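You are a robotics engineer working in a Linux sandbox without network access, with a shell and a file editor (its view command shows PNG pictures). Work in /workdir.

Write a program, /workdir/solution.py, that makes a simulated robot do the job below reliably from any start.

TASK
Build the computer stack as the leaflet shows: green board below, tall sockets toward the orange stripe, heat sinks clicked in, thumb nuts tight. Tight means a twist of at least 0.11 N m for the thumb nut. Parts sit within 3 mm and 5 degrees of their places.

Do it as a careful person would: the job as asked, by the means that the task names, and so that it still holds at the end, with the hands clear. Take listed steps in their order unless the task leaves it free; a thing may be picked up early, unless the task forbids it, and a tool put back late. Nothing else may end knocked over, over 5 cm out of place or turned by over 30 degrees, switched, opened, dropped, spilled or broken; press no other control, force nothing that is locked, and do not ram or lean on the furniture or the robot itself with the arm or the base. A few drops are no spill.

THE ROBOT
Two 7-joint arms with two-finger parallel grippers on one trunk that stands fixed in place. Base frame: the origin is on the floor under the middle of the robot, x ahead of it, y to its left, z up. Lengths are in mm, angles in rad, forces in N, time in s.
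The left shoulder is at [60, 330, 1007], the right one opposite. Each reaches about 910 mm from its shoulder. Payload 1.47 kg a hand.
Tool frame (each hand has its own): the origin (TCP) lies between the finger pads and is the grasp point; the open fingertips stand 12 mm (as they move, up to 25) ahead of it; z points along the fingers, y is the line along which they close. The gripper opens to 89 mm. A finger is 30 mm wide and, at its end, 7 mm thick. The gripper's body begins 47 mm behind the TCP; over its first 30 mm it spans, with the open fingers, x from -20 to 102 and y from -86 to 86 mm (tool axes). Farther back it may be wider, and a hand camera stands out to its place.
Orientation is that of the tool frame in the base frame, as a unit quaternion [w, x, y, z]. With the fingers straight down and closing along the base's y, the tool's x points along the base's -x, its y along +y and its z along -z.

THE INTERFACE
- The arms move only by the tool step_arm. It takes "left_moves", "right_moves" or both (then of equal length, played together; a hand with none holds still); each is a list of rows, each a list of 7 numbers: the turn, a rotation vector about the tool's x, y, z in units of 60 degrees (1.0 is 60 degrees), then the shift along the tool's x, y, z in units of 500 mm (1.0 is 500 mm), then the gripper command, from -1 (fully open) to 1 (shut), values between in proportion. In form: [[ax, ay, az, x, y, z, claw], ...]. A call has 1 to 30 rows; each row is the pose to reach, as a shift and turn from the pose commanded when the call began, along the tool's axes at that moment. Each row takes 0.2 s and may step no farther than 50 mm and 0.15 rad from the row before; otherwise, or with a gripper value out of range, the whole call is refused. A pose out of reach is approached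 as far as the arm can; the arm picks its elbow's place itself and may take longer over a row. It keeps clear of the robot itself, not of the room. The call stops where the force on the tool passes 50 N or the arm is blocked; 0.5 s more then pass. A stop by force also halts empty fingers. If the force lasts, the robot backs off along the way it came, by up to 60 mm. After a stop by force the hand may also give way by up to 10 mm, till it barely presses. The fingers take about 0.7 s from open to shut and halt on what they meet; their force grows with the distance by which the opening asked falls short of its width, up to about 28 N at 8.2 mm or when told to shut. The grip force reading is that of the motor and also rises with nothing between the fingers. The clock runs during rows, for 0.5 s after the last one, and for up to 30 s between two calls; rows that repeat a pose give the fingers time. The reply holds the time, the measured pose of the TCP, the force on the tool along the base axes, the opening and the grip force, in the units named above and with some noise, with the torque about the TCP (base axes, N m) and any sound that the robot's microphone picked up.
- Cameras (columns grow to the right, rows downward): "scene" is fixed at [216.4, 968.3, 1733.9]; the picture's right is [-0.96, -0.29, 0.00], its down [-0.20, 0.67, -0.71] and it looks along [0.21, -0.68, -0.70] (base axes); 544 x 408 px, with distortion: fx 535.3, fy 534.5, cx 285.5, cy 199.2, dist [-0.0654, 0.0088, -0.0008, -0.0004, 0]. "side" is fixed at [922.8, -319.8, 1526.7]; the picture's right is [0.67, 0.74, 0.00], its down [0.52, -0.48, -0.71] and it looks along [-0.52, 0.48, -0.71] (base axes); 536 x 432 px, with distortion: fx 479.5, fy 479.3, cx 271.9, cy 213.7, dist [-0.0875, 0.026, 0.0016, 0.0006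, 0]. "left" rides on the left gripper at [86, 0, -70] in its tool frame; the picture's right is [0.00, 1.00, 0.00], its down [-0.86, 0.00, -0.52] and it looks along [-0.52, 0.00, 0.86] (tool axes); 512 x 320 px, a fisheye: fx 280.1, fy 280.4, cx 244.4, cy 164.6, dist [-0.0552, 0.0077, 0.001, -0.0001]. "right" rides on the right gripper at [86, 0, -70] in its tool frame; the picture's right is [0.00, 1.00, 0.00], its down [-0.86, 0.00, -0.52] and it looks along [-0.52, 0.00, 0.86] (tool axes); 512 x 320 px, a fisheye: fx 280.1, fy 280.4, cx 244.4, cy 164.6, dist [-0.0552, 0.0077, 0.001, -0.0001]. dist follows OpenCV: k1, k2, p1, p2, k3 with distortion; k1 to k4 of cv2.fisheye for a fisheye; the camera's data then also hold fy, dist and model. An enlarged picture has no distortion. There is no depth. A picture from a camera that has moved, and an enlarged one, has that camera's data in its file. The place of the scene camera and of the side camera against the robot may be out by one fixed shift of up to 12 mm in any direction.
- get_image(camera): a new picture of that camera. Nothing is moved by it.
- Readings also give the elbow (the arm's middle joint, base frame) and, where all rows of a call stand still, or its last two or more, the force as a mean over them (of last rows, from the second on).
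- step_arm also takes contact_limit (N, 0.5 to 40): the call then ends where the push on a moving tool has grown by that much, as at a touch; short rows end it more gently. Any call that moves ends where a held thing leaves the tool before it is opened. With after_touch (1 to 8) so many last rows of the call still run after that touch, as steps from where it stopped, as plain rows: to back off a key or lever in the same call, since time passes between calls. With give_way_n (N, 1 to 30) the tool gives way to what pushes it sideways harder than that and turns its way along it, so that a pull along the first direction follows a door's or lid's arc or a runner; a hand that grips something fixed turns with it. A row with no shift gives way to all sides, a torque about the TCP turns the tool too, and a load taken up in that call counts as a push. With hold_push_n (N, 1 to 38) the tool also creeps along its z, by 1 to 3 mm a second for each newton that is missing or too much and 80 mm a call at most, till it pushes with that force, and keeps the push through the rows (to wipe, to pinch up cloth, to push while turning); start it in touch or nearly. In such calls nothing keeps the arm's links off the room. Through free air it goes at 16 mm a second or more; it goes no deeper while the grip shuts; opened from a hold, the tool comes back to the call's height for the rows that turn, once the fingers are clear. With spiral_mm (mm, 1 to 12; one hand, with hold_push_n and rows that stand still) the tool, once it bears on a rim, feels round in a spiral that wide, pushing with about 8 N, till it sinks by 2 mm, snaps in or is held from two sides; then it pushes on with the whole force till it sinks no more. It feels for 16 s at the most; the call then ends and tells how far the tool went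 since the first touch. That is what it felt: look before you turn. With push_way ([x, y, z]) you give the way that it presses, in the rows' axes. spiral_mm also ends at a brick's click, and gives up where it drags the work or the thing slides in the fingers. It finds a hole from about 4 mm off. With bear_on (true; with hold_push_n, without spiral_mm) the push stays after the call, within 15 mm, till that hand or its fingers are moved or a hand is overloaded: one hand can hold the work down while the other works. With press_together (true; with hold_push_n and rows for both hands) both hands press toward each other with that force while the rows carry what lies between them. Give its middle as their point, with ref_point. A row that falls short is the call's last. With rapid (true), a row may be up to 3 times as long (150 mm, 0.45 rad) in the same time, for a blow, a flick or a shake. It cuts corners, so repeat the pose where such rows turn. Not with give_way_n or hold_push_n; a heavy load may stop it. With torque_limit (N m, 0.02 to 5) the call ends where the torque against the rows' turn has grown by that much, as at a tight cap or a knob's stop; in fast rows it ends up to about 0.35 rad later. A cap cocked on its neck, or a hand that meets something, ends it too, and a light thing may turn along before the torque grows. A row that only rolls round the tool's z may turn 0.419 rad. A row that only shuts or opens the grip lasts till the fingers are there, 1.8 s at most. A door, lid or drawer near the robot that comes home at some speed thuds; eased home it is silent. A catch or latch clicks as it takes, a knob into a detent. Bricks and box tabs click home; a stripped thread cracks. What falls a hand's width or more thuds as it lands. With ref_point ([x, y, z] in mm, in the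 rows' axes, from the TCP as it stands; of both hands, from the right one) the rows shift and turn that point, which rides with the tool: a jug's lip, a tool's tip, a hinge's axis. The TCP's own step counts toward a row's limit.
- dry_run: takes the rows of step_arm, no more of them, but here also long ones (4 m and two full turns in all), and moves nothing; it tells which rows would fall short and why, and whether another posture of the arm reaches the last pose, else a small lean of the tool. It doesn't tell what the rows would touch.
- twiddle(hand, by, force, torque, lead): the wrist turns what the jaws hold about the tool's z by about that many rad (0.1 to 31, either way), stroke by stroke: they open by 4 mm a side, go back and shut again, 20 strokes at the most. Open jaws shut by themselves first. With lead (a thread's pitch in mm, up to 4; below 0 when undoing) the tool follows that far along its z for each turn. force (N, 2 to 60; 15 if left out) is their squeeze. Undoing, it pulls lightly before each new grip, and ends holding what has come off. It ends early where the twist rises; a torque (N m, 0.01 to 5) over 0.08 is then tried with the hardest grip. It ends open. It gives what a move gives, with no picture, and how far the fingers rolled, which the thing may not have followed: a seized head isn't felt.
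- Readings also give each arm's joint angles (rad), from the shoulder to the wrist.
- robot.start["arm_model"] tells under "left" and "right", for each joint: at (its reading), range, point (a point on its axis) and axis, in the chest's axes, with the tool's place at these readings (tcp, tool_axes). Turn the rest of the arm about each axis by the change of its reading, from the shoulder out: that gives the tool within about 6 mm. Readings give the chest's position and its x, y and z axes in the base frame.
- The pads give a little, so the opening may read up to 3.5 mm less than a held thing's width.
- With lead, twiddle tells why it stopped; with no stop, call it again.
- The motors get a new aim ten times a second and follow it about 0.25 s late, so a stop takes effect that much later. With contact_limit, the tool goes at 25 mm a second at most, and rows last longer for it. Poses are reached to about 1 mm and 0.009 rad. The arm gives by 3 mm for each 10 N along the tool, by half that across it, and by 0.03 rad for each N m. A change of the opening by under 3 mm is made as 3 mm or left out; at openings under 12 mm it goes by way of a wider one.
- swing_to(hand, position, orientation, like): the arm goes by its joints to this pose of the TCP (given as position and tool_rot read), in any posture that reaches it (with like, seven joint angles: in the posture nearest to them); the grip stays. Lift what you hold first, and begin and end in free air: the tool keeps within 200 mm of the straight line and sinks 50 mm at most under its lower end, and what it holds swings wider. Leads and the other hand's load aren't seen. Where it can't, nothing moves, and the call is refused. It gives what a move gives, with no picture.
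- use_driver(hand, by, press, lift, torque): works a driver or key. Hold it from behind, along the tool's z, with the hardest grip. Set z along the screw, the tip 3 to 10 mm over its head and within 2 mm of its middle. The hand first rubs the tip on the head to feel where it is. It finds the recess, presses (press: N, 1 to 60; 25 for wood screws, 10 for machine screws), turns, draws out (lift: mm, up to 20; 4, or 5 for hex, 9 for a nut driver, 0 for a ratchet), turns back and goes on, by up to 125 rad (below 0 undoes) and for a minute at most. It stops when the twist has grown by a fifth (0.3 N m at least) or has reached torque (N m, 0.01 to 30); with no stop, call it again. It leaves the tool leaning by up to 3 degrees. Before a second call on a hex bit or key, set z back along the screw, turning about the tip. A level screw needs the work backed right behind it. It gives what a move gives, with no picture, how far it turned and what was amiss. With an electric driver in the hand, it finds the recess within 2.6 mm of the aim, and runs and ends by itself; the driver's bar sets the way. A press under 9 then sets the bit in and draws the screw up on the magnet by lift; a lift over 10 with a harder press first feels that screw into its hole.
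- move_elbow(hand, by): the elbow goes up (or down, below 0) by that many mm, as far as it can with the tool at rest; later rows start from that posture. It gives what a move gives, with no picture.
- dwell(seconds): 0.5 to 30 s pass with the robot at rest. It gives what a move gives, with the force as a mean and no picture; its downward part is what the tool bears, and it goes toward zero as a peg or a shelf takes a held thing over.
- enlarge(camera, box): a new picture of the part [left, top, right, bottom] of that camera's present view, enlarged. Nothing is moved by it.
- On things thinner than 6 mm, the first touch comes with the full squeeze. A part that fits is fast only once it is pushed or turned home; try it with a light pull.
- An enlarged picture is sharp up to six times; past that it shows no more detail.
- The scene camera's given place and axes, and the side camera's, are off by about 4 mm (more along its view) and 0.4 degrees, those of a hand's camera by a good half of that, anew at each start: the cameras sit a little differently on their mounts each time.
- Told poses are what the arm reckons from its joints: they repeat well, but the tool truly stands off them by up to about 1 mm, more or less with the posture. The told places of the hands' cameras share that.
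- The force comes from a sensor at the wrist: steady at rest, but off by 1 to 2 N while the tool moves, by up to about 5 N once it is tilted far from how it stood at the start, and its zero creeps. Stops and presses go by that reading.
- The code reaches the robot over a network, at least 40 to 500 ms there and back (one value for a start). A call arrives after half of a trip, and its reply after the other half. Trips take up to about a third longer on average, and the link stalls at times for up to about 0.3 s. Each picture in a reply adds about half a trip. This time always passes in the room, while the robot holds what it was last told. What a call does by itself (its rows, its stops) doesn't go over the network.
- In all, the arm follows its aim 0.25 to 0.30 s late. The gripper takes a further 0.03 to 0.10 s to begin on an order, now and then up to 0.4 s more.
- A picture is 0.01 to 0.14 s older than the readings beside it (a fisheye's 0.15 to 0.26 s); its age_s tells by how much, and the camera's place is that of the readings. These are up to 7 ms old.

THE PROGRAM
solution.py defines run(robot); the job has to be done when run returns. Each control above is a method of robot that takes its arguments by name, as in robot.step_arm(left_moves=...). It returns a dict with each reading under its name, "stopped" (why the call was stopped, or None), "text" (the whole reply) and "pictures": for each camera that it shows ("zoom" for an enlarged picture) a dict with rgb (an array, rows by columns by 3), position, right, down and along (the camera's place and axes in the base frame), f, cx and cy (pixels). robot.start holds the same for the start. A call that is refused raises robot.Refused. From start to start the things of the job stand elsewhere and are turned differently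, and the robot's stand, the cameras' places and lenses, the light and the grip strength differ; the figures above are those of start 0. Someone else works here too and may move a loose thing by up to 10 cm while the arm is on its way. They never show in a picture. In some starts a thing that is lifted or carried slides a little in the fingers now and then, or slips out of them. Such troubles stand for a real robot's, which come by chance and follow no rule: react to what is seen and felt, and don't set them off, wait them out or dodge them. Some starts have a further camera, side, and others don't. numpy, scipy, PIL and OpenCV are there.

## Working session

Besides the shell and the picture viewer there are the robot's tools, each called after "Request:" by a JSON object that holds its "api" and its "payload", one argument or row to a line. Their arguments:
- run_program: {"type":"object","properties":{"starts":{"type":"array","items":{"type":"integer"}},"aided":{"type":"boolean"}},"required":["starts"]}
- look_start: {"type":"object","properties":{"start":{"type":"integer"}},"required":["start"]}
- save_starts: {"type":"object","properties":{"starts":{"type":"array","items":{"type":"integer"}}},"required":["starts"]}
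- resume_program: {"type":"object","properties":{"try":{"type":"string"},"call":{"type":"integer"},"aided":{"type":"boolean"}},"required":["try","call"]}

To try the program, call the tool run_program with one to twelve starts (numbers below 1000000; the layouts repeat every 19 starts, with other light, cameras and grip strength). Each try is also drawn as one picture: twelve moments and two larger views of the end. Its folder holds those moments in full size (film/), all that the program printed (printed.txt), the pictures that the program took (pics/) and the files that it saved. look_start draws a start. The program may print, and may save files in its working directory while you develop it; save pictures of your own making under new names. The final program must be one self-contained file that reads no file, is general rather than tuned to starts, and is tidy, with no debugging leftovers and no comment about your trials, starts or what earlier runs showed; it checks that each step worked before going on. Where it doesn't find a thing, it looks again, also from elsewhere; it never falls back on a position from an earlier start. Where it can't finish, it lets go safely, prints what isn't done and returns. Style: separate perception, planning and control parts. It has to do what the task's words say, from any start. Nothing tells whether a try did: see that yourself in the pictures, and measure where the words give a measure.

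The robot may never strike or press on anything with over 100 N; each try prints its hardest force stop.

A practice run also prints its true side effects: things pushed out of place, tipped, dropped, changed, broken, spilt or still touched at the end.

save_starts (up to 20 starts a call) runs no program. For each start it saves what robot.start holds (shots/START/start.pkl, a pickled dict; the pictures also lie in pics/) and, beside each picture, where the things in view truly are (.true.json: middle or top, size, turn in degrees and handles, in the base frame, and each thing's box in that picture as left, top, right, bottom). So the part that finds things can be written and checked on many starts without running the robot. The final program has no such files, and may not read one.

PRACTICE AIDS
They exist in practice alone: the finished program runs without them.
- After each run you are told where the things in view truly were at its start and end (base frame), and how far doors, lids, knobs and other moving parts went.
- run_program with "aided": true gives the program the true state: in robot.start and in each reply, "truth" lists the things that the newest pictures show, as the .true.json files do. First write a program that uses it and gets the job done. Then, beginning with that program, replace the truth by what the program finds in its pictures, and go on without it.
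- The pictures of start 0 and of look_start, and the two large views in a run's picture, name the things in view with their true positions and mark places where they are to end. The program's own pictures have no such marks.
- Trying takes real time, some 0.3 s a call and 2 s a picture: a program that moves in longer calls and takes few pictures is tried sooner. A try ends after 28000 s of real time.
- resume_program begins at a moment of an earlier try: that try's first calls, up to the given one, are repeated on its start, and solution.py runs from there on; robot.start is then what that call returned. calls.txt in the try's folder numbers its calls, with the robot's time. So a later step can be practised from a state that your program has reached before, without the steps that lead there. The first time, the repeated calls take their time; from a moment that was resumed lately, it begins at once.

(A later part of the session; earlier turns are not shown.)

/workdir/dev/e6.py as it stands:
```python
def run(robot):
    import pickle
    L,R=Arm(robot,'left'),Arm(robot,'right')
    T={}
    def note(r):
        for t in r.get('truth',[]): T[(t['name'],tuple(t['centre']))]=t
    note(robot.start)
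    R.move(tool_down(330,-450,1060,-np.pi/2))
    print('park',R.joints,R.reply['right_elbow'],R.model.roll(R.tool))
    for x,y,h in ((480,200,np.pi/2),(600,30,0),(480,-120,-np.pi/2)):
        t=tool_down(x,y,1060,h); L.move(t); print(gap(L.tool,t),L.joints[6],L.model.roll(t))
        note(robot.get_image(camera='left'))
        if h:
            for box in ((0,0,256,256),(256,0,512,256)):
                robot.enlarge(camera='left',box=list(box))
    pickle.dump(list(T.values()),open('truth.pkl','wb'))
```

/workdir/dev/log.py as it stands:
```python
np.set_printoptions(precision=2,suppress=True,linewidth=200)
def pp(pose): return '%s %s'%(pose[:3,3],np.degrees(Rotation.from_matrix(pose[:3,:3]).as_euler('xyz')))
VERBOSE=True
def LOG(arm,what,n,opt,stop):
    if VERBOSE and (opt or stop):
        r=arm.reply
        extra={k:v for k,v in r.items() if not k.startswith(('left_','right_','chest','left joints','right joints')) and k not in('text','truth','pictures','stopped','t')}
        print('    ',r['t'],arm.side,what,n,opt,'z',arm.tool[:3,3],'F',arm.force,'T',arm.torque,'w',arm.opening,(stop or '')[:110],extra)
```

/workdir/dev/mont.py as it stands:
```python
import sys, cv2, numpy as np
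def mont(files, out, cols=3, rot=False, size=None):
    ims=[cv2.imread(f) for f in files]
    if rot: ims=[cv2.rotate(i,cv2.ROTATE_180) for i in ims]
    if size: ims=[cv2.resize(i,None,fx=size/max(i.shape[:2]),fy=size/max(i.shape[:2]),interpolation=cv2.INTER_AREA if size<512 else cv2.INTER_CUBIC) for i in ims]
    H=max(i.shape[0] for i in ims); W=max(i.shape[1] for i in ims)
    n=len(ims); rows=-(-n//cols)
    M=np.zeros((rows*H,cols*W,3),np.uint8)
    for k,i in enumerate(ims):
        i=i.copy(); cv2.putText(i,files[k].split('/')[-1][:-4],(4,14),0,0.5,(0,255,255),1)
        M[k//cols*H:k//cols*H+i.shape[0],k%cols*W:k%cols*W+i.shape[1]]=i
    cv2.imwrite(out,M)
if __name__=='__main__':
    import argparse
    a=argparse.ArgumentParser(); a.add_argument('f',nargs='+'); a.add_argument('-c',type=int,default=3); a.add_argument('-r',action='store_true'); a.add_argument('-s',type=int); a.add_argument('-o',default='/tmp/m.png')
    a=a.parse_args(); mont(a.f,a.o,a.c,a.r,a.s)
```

Request:
{"api": "run_program", "payload": {
  "starts": [19,20,21,22,23,24,25,26,27,28],
  "aided": true
}}

```text
start 19: the program ran to its end; ended at 25 s after 13 calls; force stops 0; side effects: none; picture: runs/008_start19/film.png
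truly, at the start (base frame, mm): stack base middle [432.0, 106.0, 772.0], turned 138.0 degrees; green circuit board middle [387.0, 251.0, 765.0], turned -92.0 degrees; purple circuit board middle [487.0, 248.0, 765.0], turned -92.0 degrees; brass sleeve middle [304.0, -46.0, 763.0], turned -80.0 degrees; brass sleeve middle [347.0, -38.0, 763.0], turned -80.0 degrees; brass sleeve middle [390.0, -31.0, 763.0], turned -80.0 degrees; brass sleeve middle [434.0, -23.0, 763.0], turned -80.0 degrees; heat sink middle [512.0, -11.0, 748.0], turned 131.0 degrees; heat sink middle [638.0, 115.0, 748.0], turned -76.0 degrees; thumb nut middle [311.0, -91.0, 760.0], turned 100.0 degrees; thumb nut middle [355.0, -84.0, 760.0], turned 100.0 degrees; thumb nut middle [398.0, -76.0, 760.0], turned 100.0 degrees; thumb nut middle [442.0, -69.0, 760.0], turned 100.0 degrees; board rest middle [437.0, 250.0, 748.0], turned -92.0 degrees; peg holder middle [373.0, -57.0, 748.0], turned -80.0 degrees; folded orange t-shirt middle [395.0, 445.0, 771.0], turned -89.0 degrees
truly, at the end (base frame, mm): stack base middle [432.0, 106.0, 772.0], turned 138.0 degrees; green circuit board middle [387.0, 251.0, 765.0], turned -92.0 degrees; purple circuit board middle [487.0, 248.0, 765.0], turned -92.0 degrees; brass sleeve middle [304.0, -46.0, 763.0], turned -80.0 degrees; brass sleeve middle [347.0, -38.0, 763.0], turned -80.0 degrees; brass sleeve middle [390.0, -31.0, 763.0], turned -80.0 degrees; brass sleeve middle [434.0, -23.0, 763.0], turned -80.0 degrees; heat sink middle [512.0, -11.0, 748.0], turned 131.0 degrees; heat sink middle [638.0, 115.0, 748.0], turned -76.0 degrees; thumb nut middle [311.0, -91.0, 760.0], turned 100.0 degrees; thumb nut middle [355.0, -84.0, 760.0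], turned 100.0 degrees; thumb nut middle [398.0, -76.0, 760.0], turned 100.0 degrees; thumb nut middle [442.0, -69.0, 760.0], turned 100.0 degrees; peg holder middle [373.0, -57.0, 748.0], turned -80.0 degrees
park [-0.05 -0.66 -0.27  2.33 -0.16  1.46  1.33] [-79.0, -337.0, 1269.9] 1.144452387980331
(np.float64(0.6480740698407662), np.float64(0.004472803943606287)) 1.868 1.8707136516150678
(np.float64(0.9273618495496183), np.float64(0.001999999333333733)) 0.565 0.5068872104843932
(np.float64(0.5196152422708245), np.float64(0.0020003014014519263)) -0.618 -0.7511700623435544

start 20: the program ran to its end; ended at 24 s after 13 calls; force stops 0; side effects: none; picture: runs/008_start20/film.png
truly, at the start (base frame, mm): stack base middle [538.0, 2.0, 772.0], turned -122.0 degrees; green circuit board middle [388.0, 172.0, 765.0], turned -89.0 degrees; purple circuit board middle [488.0, 174.0, 765.0], turned -89.0 degrees; brass sleeve middle [442.0, -144.0, 763.0], turned -93.0 degrees; brass sleeve middle [486.0, -147.0, 763.0], turned -93.0 degrees; brass sleeve middle [530.0, -149.0, 763.0], turned -93.0 degrees; brass sleeve middle [574.0, -152.0, 763.0], turned -93.0 degrees; heat sink middle [403.0, 19.0, 748.0], turned 163.0 degrees; heat sink middle [632.0, -146.0, 748.0], turned -18.0 degrees; thumb nut middle [439.0, -190.0, 760.0], turned 87.0 degrees; thumb nut middle [483.0, -193.0, 760.0], turned 87.0 degrees; thumb nut middle [527.0, -195.0, 760.0], turned 87.0 degrees; thumb nut middle [571.0, -198.0, 760.0], turned 87.0 degrees; board rest middle [438.0, 174.0, 748.0], turned -89.0 degrees; folded orange t-shirt middle [445.0, 345.0, 771.0], turned -89.0 degrees; folded orange t-shirt middle [455.0, 350.0, 750.0], turned -91.0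 degrees
truly, at the end (base frame, mm): stack base middle [538.0, 2.0, 772.0], turned -122.0 degrees; green circuit board middle [388.0, 172.0, 765.0], turned -89.0 degrees; purple circuit board middle [488.0, 174.0, 765.0], turned -89.0 degrees; brass sleeve middle [442.0, -144.0, 763.0], turned -93.0 degrees; brass sleeve middle [486.0, -147.0, 763.0], turned -93.0 degrees; brass sleeve middle [530.0, -149.0, 763.0], turned -93.0 degrees; brass sleeve middle [574.0, -152.0, 763.0], turned -93.0 degrees; heat sink middle [403.0, 19.0, 748.0], turned 163.0 degrees; heat sink middle [632.0, -146.0, 748.0], turned -18.0 degrees; thumb nut middle [439.0, -190.0, 760.0], turned 87.0 degrees; thumb nut middle [483.0, -193.0, 760.0], turned 87.0 degrees; thumb nut middle [527.0, -195.0, 760.0], turned 87.0 degrees; thumb nut middle [571.0, -198.0, 760.0], turned 87.0 degrees; peg holder middle [507.0, -171.0, 748.0], turned -93.0 degrees; stack leaflet middle [766.0, 17.0, 873.0], turned -89.0 degrees; board rest middle [438.0, 174.0, 748.0], turned -89.0 degrees
park [-0.3  -0.63 -0.09  2.32 -0.05  1.45  1.21] [-65.0, -295.9, 1274.9] 1.1505984412504473
(np.float64(0.5000000000001488), np.float64(0.004000598801102505)) 1.874 1.8711480826066906
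(np.float64(1.0049875621120885), np.float64(0.007483279851705541)) 0.517 0.507170182129109
(np.float64(1.0198039027185095), np.float64(0.0024481271272176587)) -0.668 -0.7509483758093292

start 21: the program ran to its end; ended at 27 s after 13 calls; force stops 0; side effects: none; picture: runs/008_start21/film.png
truly, at the start (base frame, mm): stack base middle [456.0, 59.0, 772.0], turned -21.0 degrees; green circuit board middle [329.0, 207.0, 765.0], turned -88.0 degrees; purple circuit board middle [429.0, 210.0, 765.0], turned -88.0 degrees; brass sleeve middle [284.0, -91.0, 763.0], turned -91.0 degrees; brass sleeve middle [328.0, -92.0, 763.0], turned -91.0 degrees; brass sleeve middle [372.0, -93.0, 763.0], turned -91.0 degrees; brass sleeve middle [416.0, -94.0, 763.0], turned -91.0 degrees; heat sink middle [526.0, -97.0, 748.0], turned -88.0 degrees; heat sink middle [525.0, -147.0, 748.0], turned -136.0 degrees; thumb nut middle [283.0, -137.0, 760.0], turned 89.0 degrees; thumb nut middle [327.0, -138.0, 760.0], turned 89.0 degrees; thumb nut middle [371.0, -139.0, 760.0], turned 89.0 degrees; thumb nut middle [415.0, -140.0, 760.0], turned 89.0 degrees; board rest middle [379.0, 209.0, 748.0], turned -88.0 degrees; peg holder middle [350.0, -116.0, 748.0], turned -91.0 degrees; stack leaflet middle [739.0, 132.0, 873.0], turned -97.0 degrees
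truly, at the end (base frame, mm): stack base middle [456.0, 59.0, 772.0], turned -21.0 degrees; green circuit board middle [329.0, 207.0, 765.0], turned -88.0 degrees; purple circuit board middle [429.0, 210.0, 765.0], turned -88.0 degrees; brass sleeve middle [284.0, -91.0, 763.0], turned -91.0 degrees; brass sleeve middle [328.0, -92.0, 763.0], turned -91.0 degrees; brass sleeve middle [372.0, -93.0, 763.0], turned -91.0 degrees; brass sleeve middle [416.0, -94.0, 763.0], turned -91.0 degrees; heat sink middle [526.0, -97.0, 748.0], turned -88.0 degrees; heat sink middle [525.0, -147.0, 748.0], turned -136.0 degrees; thumb nut middle [283.0, -137.0, 760.0], turned 89.0 degrees; thumb nut middle [327.0, -138.0, 760.0], turned 89.0 degrees; thumb nut middle [371.0, -139.0, 760.0], turned 89.0 degrees; thumb nut middle [415.0, -140.0, 760.0], turned 89.0 degrees; peg holder middle [350.0, -116.0, 748.0], turned -91.0 degrees; stack leaflet middle [739.0, 132.0, 873.0], turned -97.0 degrees
park [-0.13 -0.64 -0.21  2.33 -0.12  1.45  1.29] [-75.1, -322.9, 1271.9] 1.1563920156028549
(np.float64(0.4242640687118809), np.float64(0.0028288524275326267)) 1.869 1.8712306928378342
(np.float64(0.8366600265341572), np.float64(0.0028284252391303387)) 0.541 0.5071544431035636
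(np.float64(1.0816653826392166), np.float64(0.005292289467665692)) -0.644 -0.7510749714673851

start 22: the program ran to its end; ended at 24 s after 13 calls; force stops 0; side effects: none; picture: runs/008_start22/film.png
truly, at the start (base frame, mm): stack base middle [435.0, 144.0, 772.0], turned -87.0 degrees; green circuit board middle [351.0, 273.0, 765.0], turned -83.0 degrees; purple circuit board middle [450.0, 285.0, 765.0], turned -83.0 degrees; brass sleeve middle [445.0, -1.0, 763.0], turned -84.0 degrees; brass sleeve middle [489.0, 4.0, 763.0], turned -84.0 degrees; brass sleeve middle [533.0, 9.0, 763.0], turned -84.0 degrees; brass sleeve middle [577.0, 14.0, 763.0], turned -84.0 degrees; heat sink middle [337.0, 63.0, 748.0], turned 131.0 degrees; heat sink middle [547.0, 90.0, 748.0], turned 127.0 degrees; thumb nut middle [450.0, -46.0, 760.0], turned 96.0 degrees; thumb nut middle [494.0, -41.0, 760.0], turned 96.0 degrees; thumb nut middle [538.0, -36.0, 760.0], turned 96.0 degrees; thumb nut middle [582.0, -32.0, 760.0], turned 96.0 degrees; board rest middle [400.0, 279.0, 748.0], turned -83.0 degrees; peg holder middle [513.0, -16.0, 748.0], turned -84.0 degrees; folded orange t-shirt middle [445.0, 495.0, 771.0], turned -89.0 degrees
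truly, at the end (base frame, mm): stack base middle [435.0, 144.0, 772.0], turned -87.0 degrees; green circuit board middle [351.0, 273.0, 765.0], turned -83.0 degrees; purple circuit board middle [450.0, 285.0, 765.0], turned -83.0 degrees; brass sleeve middle [445.0, -1.0, 763.0], turned -84.0 degrees; brass sleeve middle [489.0, 4.0, 763.0], turned -84.0 degrees; brass sleeve middle [533.0, 9.0, 763.0], turned -84.0 degrees; brass sleeve middle [577.0, 14.0, 763.0], turned -84.0 degrees; heat sink middle [337.0, 63.0, 748.0], turned 131.0 degrees; heat sink middle [547.0, 90.0, 748.0], turned 127.0 degrees; thumb nut middle [450.0, -46.0, 760.0], turned 96.0 degrees; thumb nut middle [494.0, -41.0, 760.0], turned 96.0 degrees; thumb nut middle [538.0, -36.0, 760.0], turned 96.0 degrees; thumb nut middle [582.0, -32.0, 760.0], turned 96.0 degrees; peg holder middle [513.0, -16.0, 748.0], turned -84.0 degrees
park [-0.47 -0.62  0.04  2.32  0.02  1.45  1.12] [-53.9, -269.8, 1275.0] 1.1473751777581527
(np.float64(0.37416573867742253), np.float64(0.005292289467665344)) 1.862 1.871401996837292
(np.float64(0.9165151389912366), np.float64(0.0028284252391303694)) 0.585 0.507381478759882
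(np.float64(0.7348469228348862), np.float64(0.0031605174787040793)) -0.595 -0.7507074206695981

start 23: the program ran to its end; ended at 29 s after 13 calls; force stops 0; side effects: none; picture: runs/008_start23/film.png
truly, at the start (base frame, mm): stack base middle [601.0, -10.0, 772.0], turned 128.0 degrees; green circuit board middle [646.0, 163.0, 765.0], turned -141.0 degrees; purple circuit board middle [709.0, 85.0, 765.0], turned -141.0 degrees; brass sleeve middle [387.0, 2.0, 763.0], turned -135.0 degrees; brass sleeve middle [418.0, -29.0, 763.0], turned -135.0 degrees; brass sleeve middle [449.0, -60.0, 763.0], turned -135.0 degrees; brass sleeve middle [481.0, -91.0, 763.0], turned -135.0 degrees; heat sink middle [756.0, 28.0, 748.0], turned 51.0 degrees; heat sink middle [653.0, -108.0, 748.0], turned 164.0 degrees; thumb nut middle [355.0, -30.0, 760.0], turned 45.0 degrees; thumb nut middle [386.0, -62.0, 760.0], turned 45.0 degrees; thumb nut middle [417.0, -93.0, 760.0], turned 45.0 degrees; thumb nut middle [448.0, -124.0, 760.0], turned 45.0 degrees; peg holder middle [418.0, -61.0, 748.0], turned -135.0 degrees; board rest middle [678.0, 124.0, 748.0], turned -141.0 degrees; stack leaflet middle [876.0, -179.0, 873.0], turned -119.0 degrees
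truly, at the end (base frame, mm): stack base middle [601.0, -10.0, 772.0], turned 128.0 degrees; green circuit board middle [646.0, 163.0, 765.0], turned -141.0 degrees; purple circuit board middle [709.0, 85.0, 765.0], turned -141.0 degrees; brass sleeve middle [387.0, 2.0, 763.0], turned -135.0 degrees; brass sleeve middle [418.0, -29.0, 763.0], turned -135.0 degrees; brass sleeve middle [449.0, -60.0, 763.0], turned -135.0 degrees; brass sleeve middle [481.0, -91.0, 763.0], turned -135.0 degrees; heat sink middle [756.0, 28.0, 748.0], turned 51.0 degrees; heat sink middle [653.0, -108.0, 748.0], turned 164.0 degrees; thumb nut middle [355.0, -30.0, 760.0], turned 45.0 degrees; thumb nut middle [386.0, -62.0, 760.0], turned 45.0 degrees; thumb nut middle [417.0, -93.0, 760.0], turned 45.0 degrees; thumb nut middle [448.0, -124.0, 760.0], turned 45.0 degrees; peg holder middle [418.0, -61.0, 748.0], turned -135.0 degrees; board rest middle [678.0, 124.0, 748.0], turned -141.0 degrees
park [ 0.27 -0.73 -0.47  2.32 -0.31  1.5   1.49] [-89.0, -396.2, 1256.1] 1.1486717824369428
(np.float64(0.8062257748298843), np.float64(0.004687800306224162)) 1.871 1.8709858139017816
(np.float64(1.1357816691600848), np.float64(0.005999982000097308)) 0.518 0.5071334136424248
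(np.float64(1.1180339887498196), np.float64(0.004000598801102249)) -0.66 -0.7508639735731659

start 24: the program ran to its end; ended at 27 s after 13 calls; force stops 0; side effects: none; picture: runs/008_start24/film.png
truly, at the start (base frame, mm): stack base middle [427.0, 32.0, 772.0], turned 26.0 degrees; green circuit board middle [346.0, 215.0, 765.0], turned -107.0 degrees; purple circuit board middle [441.0, 186.0, 765.0], turned -107.0 degrees; brass sleeve middle [348.0, -99.0, 763.0], turned -80.0 degrees; brass sleeve middle [392.0, -91.0, 763.0], turned -80.0 degrees; brass sleeve middle [435.0, -83.0, 763.0], turned -80.0 degrees; brass sleeve middle [478.0, -76.0, 763.0], turned -80.0 degrees; heat sink middle [293.0, 32.0, 748.0], turned 20.0 degrees; heat sink middle [544.0, 77.0, 748.0], turned 142.0 degrees; thumb nut middle [356.0, -144.0, 760.0], turned 100.0 degrees; thumb nut middle [400.0, -136.0, 760.0], turned 100.0 degrees; thumb nut middle [443.0, -129.0, 760.0], turned 100.0 degrees; thumb nut middle [486.0, -121.0, 760.0], turned 100.0 degrees; board rest middle [394.0, 201.0, 748.0], turned -107.0 degrees; peg holder middle [417.0, -110.0, 748.0], turned -80.0 degrees; stack leaflet middle [730.0, 93.0, 873.0], turned -77.0 degrees
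truly, at the end (base frame, mm): stack base middle [427.0, 32.0, 772.0], turned 26.0 degrees; green circuit board middle [346.0, 215.0, 765.0], turned -107.0 degrees; purple circuit board middle [441.0, 186.0, 765.0], turned -107.0 degrees; brass sleeve middle [348.0, -99.0, 763.0], turned -80.0 degrees; brass sleeve middle [392.0, -91.0, 763.0], turned -80.0 degrees; brass sleeve middle [435.0, -83.0, 763.0], turned -80.0 degrees; brass sleeve middle [478.0, -76.0, 763.0], turned -80.0 degrees; heat sink middle [293.0, 32.0, 748.0], turned 20.0 degrees; heat sink middle [544.0, 77.0, 748.0], turned 142.0 degrees; thumb nut middle [356.0, -144.0, 760.0], turned 100.0 degrees; thumb nut middle [400.0, -136.0, 760.0], turned 100.0 degrees; thumb nut middle [443.0, -129.0, 760.0], turned 100.0 degrees; thumb nut middle [486.0, -121.0, 760.0], turned 100.0 degrees; peg holder middle [417.0, -110.0, 748.0], turned -80.0 degrees; stack leaflet middle [730.0, 93.0, 873.0], turned -77.0 degrees
park [-0.16 -0.65 -0.18  2.33 -0.11  1.45  1.27] [-74.9, -317.1, 1271.9] 1.1438745539864597
(np.float64(1.1000000000000036), np.float64(0.0072121604120781386)) 1.847 1.8710808299058796
(np.float64(0.9219544457293148), np.float64(0.0059999820000973085)) 0.597 0.50709158909778
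(np.float64(0.5830951894845479), np.float64(0.005292289467665475)) -0.592 -0.7510670905009788

start 25: the program ran to its end; ended at 24 s after 13 calls; force stops 0; side effects: none; picture: runs/008_start25/film.png
truly, at the start (base frame, mm): stack base middle [327.0, 29.0, 772.0], turned -158.0 degrees; green circuit board middle [350.0, 220.0, 765.0], turned -90.0 degrees; purple circuit board middle [450.0, 221.0, 765.0], turned -90.0 degrees; brass sleeve middle [467.0, 41.0, 763.0], turned -111.0 degrees; brass sleeve middle [508.0, 26.0, 763.0], turned -111.0 degrees; brass sleeve middle [549.0, 10.0, 763.0], turned -111.0 degrees; brass sleeve middle [590.0, -6.0, 763.0], turned -111.0 degrees; heat sink middle [473.0, -128.0, 748.0], turned 68.0 degrees; heat sink middle [541.0, 215.0, 748.0], turned 65.0 degrees; thumb nut middle [450.0, -1.0, 760.0], turned 69.0 degrees; thumb nut middle [492.0, -17.0, 760.0], turned 69.0 degrees; thumb nut middle [533.0, -33.0, 760.0], turned 69.0 degrees; thumb nut middle [574.0, -49.0, 760.0], turned 69.0 degrees; board rest middle [400.0, 221.0, 748.0], turned -90.0 degrees; peg holder middle [520.0, -4.0, 748.0], turned -111.0 degrees; folded orange t-shirt middle [395.0, 395.0, 771.0], turned -89.0 degrees
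truly, at the end (base frame, mm): stack base middle [327.0, 29.0, 772.0], turned -158.0 degrees; green circuit board middle [350.0, 220.0, 765.0], turned -90.0 degrees; purple circuit board middle [450.0, 221.0, 765.0], turned -90.0 degrees; brass sleeve middle [467.0, 41.0, 763.0], turned -111.0 degrees; brass sleeve middle [508.0, 26.0, 763.0], turned -111.0 degrees; brass sleeve middle [549.0, 10.0, 763.0], turned -111.0 degrees; brass sleeve middle [590.0, -6.0, 763.0], turned -111.0 degrees; heat sink middle [473.0, -128.0, 748.0], turned 68.0 degrees; heat sink middle [541.0, 215.0, 748.0], turned 65.0 degrees; thumb nut middle [450.0, -1.0, 760.0], turned 69.0 degrees; thumb nut middle [492.0, -17.0, 760.0], turned 69.0 degrees; thumb nut middle [533.0, -33.0, 760.0], turned 69.0 degrees; thumb nut middle [574.0, -49.0, 760.0], turned 69.0 degrees; peg holder middle [520.0, -4.0, 748.0], turned -111.0 degrees; stack leaflet middle [732.0, 101.0, 873.0], turned -91.0 degrees
park [-0.02 -0.65 -0.28  2.32 -0.17  1.47  1.34] [-78.0, -342.1, 1269.9] 1.1531322283396166
(np.float64(0.20000000000000745), np.float64(0.008361901500135197)) 1.838 1.8712153645265763
(np.float64(1.7720045146669485), np.float64(0.0072110713030610705)) 0.607 0.5072487973996876
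(np.float64(0.5656854249492748), np.float64(0.0020003014014519263)) -0.578 -0.7508296348035639

start 26: the program ran to its end; ended at 26 s after 13 calls; force stops 0; side effects: none; picture: runs/008_start26/film.png
truly, at the start (base frame, mm): stack base middle [433.0, 99.0, 772.0], turned -40.0 degrees; green circuit board middle [347.0, 244.0, 765.0], turned -83.0 degrees; purple circuit board middle [446.0, 256.0, 765.0], turned -83.0 degrees; brass sleeve middle [302.0, -39.0, 763.0], turned -80.0 degrees; brass sleeve middle [345.0, -31.0, 763.0], turned -80.0 degrees; brass sleeve middle [388.0, -24.0, 763.0], turned -80.0 degrees; brass sleeve middle [431.0, -16.0, 763.0], turned -80.0 degrees; heat sink middle [514.0, -62.0, 748.0], turned -16.0 degrees; heat sink middle [541.0, 255.0, 748.0], turned 51.0 degrees; thumb nut middle [310.0, -85.0, 760.0], turned 100.0 degrees; thumb nut middle [353.0, -77.0, 760.0], turned 100.0 degrees; thumb nut middle [396.0, -69.0, 760.0], turned 100.0 degrees; thumb nut middle [440.0, -61.0, 760.0], turned 100.0 degrees; peg holder middle [371.0, -50.0, 748.0], turned -80.0 degrees; board rest middle [397.0, 251.0, 748.0], turned -83.0 degrees; stack leaflet middle [753.0, 104.0, 873.0], turned -77.0 degrees
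truly, at the end (base frame, mm): stack base middle [433.0, 99.0, 772.0], turned -40.0 degrees; green circuit board middle [347.0, 244.0, 765.0], turned -83.0 degrees; purple circuit board middle [446.0, 256.0, 765.0], turned -83.0 degrees; brass sleeve middle [302.0, -39.0, 763.0], turned -80.0 degrees; brass sleeve middle [345.0, -31.0, 763.0], turned -80.0 degrees; brass sleeve middle [388.0, -24.0, 763.0], turned -80.0 degrees; brass sleeve middle [431.0, -16.0, 763.0], turned -80.0 degrees; heat sink middle [514.0, -62.0, 748.0], turned -16.0 degrees; heat sink middle [541.0, 255.0, 748.0], turned 51.0 degrees; thumb nut middle [310.0, -85.0, 760.0], turned 100.0 degrees; thumb nut middle [353.0, -77.0, 760.0], turned 100.0 degrees; thumb nut middle [396.0, -69.0, 760.0], turned 100.0 degrees; thumb nut middle [440.0, -61.0, 760.0], turned 100.0 degrees; peg holder middle [371.0, -50.0, 748.0], turned -80.0 degrees; stack leaflet middle [753.0, 104.0, 873.0], turned -77.0 degrees
park [-0.04 -0.66 -0.27  2.33 -0.17  1.45  1.33] [-80.9, -339.0, 1269.0] 1.1482175795542886
(np.float64(0.5196152422706884), np.float64(0.0028288524275326267)) 1.861 1.870930881713115
(np.float64(1.4212670403550145), np.float64(0.003999994666679352)) 0.574 0.5070287074261659
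(np.float64(0.6164414002968573), np.float64(0.006325489453275977)) -0.613 -0.7510592059160585

start 27: the program ran to its end; ended at 26 s after 13 calls; force stops 0; side effects: none; picture: runs/008_start27/film.png
truly, at the start (base frame, mm): stack base middle [335.0, 100.0, 772.0], turned 111.0 degrees; green circuit board middle [308.0, 254.0, 765.0], turned -96.0 degrees; purple circuit board middle [407.0, 243.0, 765.0], turned -96.0 degrees; brass sleeve middle [298.0, -55.0, 763.0], turned -83.0 degrees; brass sleeve middle [341.0, -50.0, 763.0], turned -83.0 degrees; brass sleeve middle [385.0, -44.0, 763.0], turned -83.0 degrees; brass sleeve middle [429.0, -39.0, 763.0], turned -83.0 degrees; heat sink middle [531.0, 155.0, 748.0], turned -33.0 degrees; heat sink middle [513.0, -17.0, 748.0], turned -72.0 degrees; thumb nut middle [303.0, -100.0, 760.0], turned 97.0 degrees; thumb nut middle [347.0, -95.0, 760.0], turned 97.0 degrees; thumb nut middle [390.0, -90.0, 760.0], turned 97.0 degrees; thumb nut middle [434.0, -85.0, 760.0], turned 97.0 degrees; stack leaflet middle [728.0, 149.0, 873.0], turned -94.0 degrees; peg holder middle [366.0, -70.0, 748.0], turned -83.0 degrees; board rest middle [358.0, 249.0, 748.0], turned -96.0 degrees
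truly, at the end (base frame, mm): stack base middle [335.0, 100.0, 772.0], turned 111.0 degrees; green circuit board middle [308.0, 254.0, 765.0], turned -96.0 degrees; purple circuit board middle [407.0, 243.0, 765.0], turned -96.0 degrees; brass sleeve middle [298.0, -55.0, 763.0], turned -83.0 degrees; brass sleeve middle [341.0, -50.0, 763.0], turned -83.0 degrees; brass sleeve middle [385.0, -44.0, 763.0], turned -83.0 degrees; brass sleeve middle [429.0, -39.0, 763.0], turned -83.0 degrees; heat sink middle [531.0, 155.0, 748.0], turned -33.0 degrees; heat sink middle [513.0, -17.0, 748.0], turned -72.0 degrees; thumb nut middle [303.0, -100.0, 760.0], turned 97.0 degrees; thumb nut middle [347.0, -95.0, 760.0], turned 97.0 degrees; thumb nut middle [390.0, -90.0, 760.0], turned 97.0 degrees; thumb nut middle [434.0, -85.0, 760.0], turned 97.0 degrees; peg holder middle [366.0, -70.0, 748.0], turned -83.0 degrees; stack leaflet middle [728.0, 149.0, 873.0], turned -94.0 degrees
park [-0.06 -0.65 -0.26  2.33 -0.15  1.46  1.33] [-79.2, -334.7, 1269.8] 1.1566999516937173
(np.float64(0.374165738677394), np.float64(0.004000598801102591)) 1.374 1.8709981209714937
(np.float64(0.5196152422706507), np.float64(0.0034640981510423363)) 0.244 0.5071073088589683
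(np.float64(1.496662954709586), np.float64(0.0034646213473237975)) -0.948 -0.7509404630937624

start 28: the program ran to its end; ended at 25 s after 13 calls; force stops 0; side effects: none; picture: runs/008_start28/film.png
truly, at the start (base frame, mm): stack base middle [597.0, 108.0, 772.0], turned 142.0 degrees; green circuit board middle [752.0, 148.0, 765.0], turned -122.0 degrees; purple circuit board middle [837.0, 94.0, 765.0], turned -122.0 degrees; brass sleeve middle [496.0, 23.0, 763.0], turned -126.0 degrees; brass sleeve middle [531.0, -3.0, 763.0], turned -126.0 degrees; brass sleeve middle [567.0, -29.0, 763.0], turned -126.0 degrees; brass sleeve middle [602.0, -55.0, 763.0], turned -126.0 degrees; heat sink middle [734.0, 37.0, 748.0], turned -102.0 degrees; heat sink middle [755.0, -20.0, 748.0], turned -111.0 degrees; thumb nut middle [468.0, -15.0, 760.0], turned 54.0 degrees; thumb nut middle [504.0, -41.0, 760.0], turned 54.0 degrees; thumb nut middle [540.0, -67.0, 760.0], turned 54.0 degrees; thumb nut middle [575.0, -92.0, 760.0], turned 54.0 degrees; peg holder middle [535.0, -35.0, 748.0], turned -126.0 degrees
truly, at the end (base frame, mm): stack base middle [597.0, 108.0, 772.0], turned 142.0 degrees; green circuit board middle [752.0, 148.0, 765.0], turned -122.0 degrees; purple circuit board middle [837.0, 94.0, 765.0], turned -122.0 degrees; brass sleeve middle [496.0, 23.0, 763.0], turned -126.0 degrees; brass sleeve middle [531.0, -3.0, 763.0], turned -126.0 degrees; brass sleeve middle [567.0, -29.0, 763.0], turned -126.0 degrees; brass sleeve middle [602.0, -55.0, 763.0], turned -126.0 degrees; heat sink middle [734.0, 37.0, 748.0], turned -102.0 degrees; heat sink middle [755.0, -20.0, 748.0], turned -111.0 degrees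; thumb nut middle [468.0, -15.0, 760.0], turned 54.0 degrees; thumb nut middle [504.0, -41.0, 760.0], turned 54.0 degrees; thumb nut middle [540.0, -67.0, 760.0], turned 54.0 degrees; thumb nut middle [575.0, -92.0, 760.0], turned 54.0 degrees; peg holder middle [535.0, -35.0, 748.0], turned -126.0 degrees
park [ 0.06 -0.68 -0.34  2.32 -0.21  1.48  1.39] [-84.2, -356.0, 1266.0] 1.156931994801934
(np.float64(0.7810249675906746), np.float64(0.0034646213473236973)) 1.895 1.8709858139017816
(np.float64(0.8602325267042301), np.float64(0.0034640981510423363)) 0.475 0.5071334136424248
(np.float64(0.7874007874011678), np.float64(0.0014134273265280191)) -0.703 -0.7508639735731659
```

```bash
cd /workdir; sed -i "s/print('park'.*/pass/; s/; print(gap(L.tool,t),L.joints\[6\],L.model.roll(t))//" dev/e6.py; cat src/*.py dev/log.py dev/e6.py > solution.py; ls runs/008_start28/pics; python dev/mont.py runs/008_start{28,20}/pics/0{0[1-9],1?}_{left,zoom}.png -c 4 -s 420 2>/dev/null || python dev/mont.py $(ls runs/008_start{28,20}/pics/*.png | grep -v 000_) -c 4 -s 420
```

```text
000_left.json
000_left.png
000_right.json
000_right.png
000_scene.json
000_scene.png
000_side.json
000_side.png
007_left.json
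007_left.png
008_zoom.json
008_zoom.png
009_zoom.json
009_zoom.png
011_left.json
011_left.png
014_left.json
014_left.png
015_zoom.json
015_zoom.png
016_zoom.json
016_zoom.png
```

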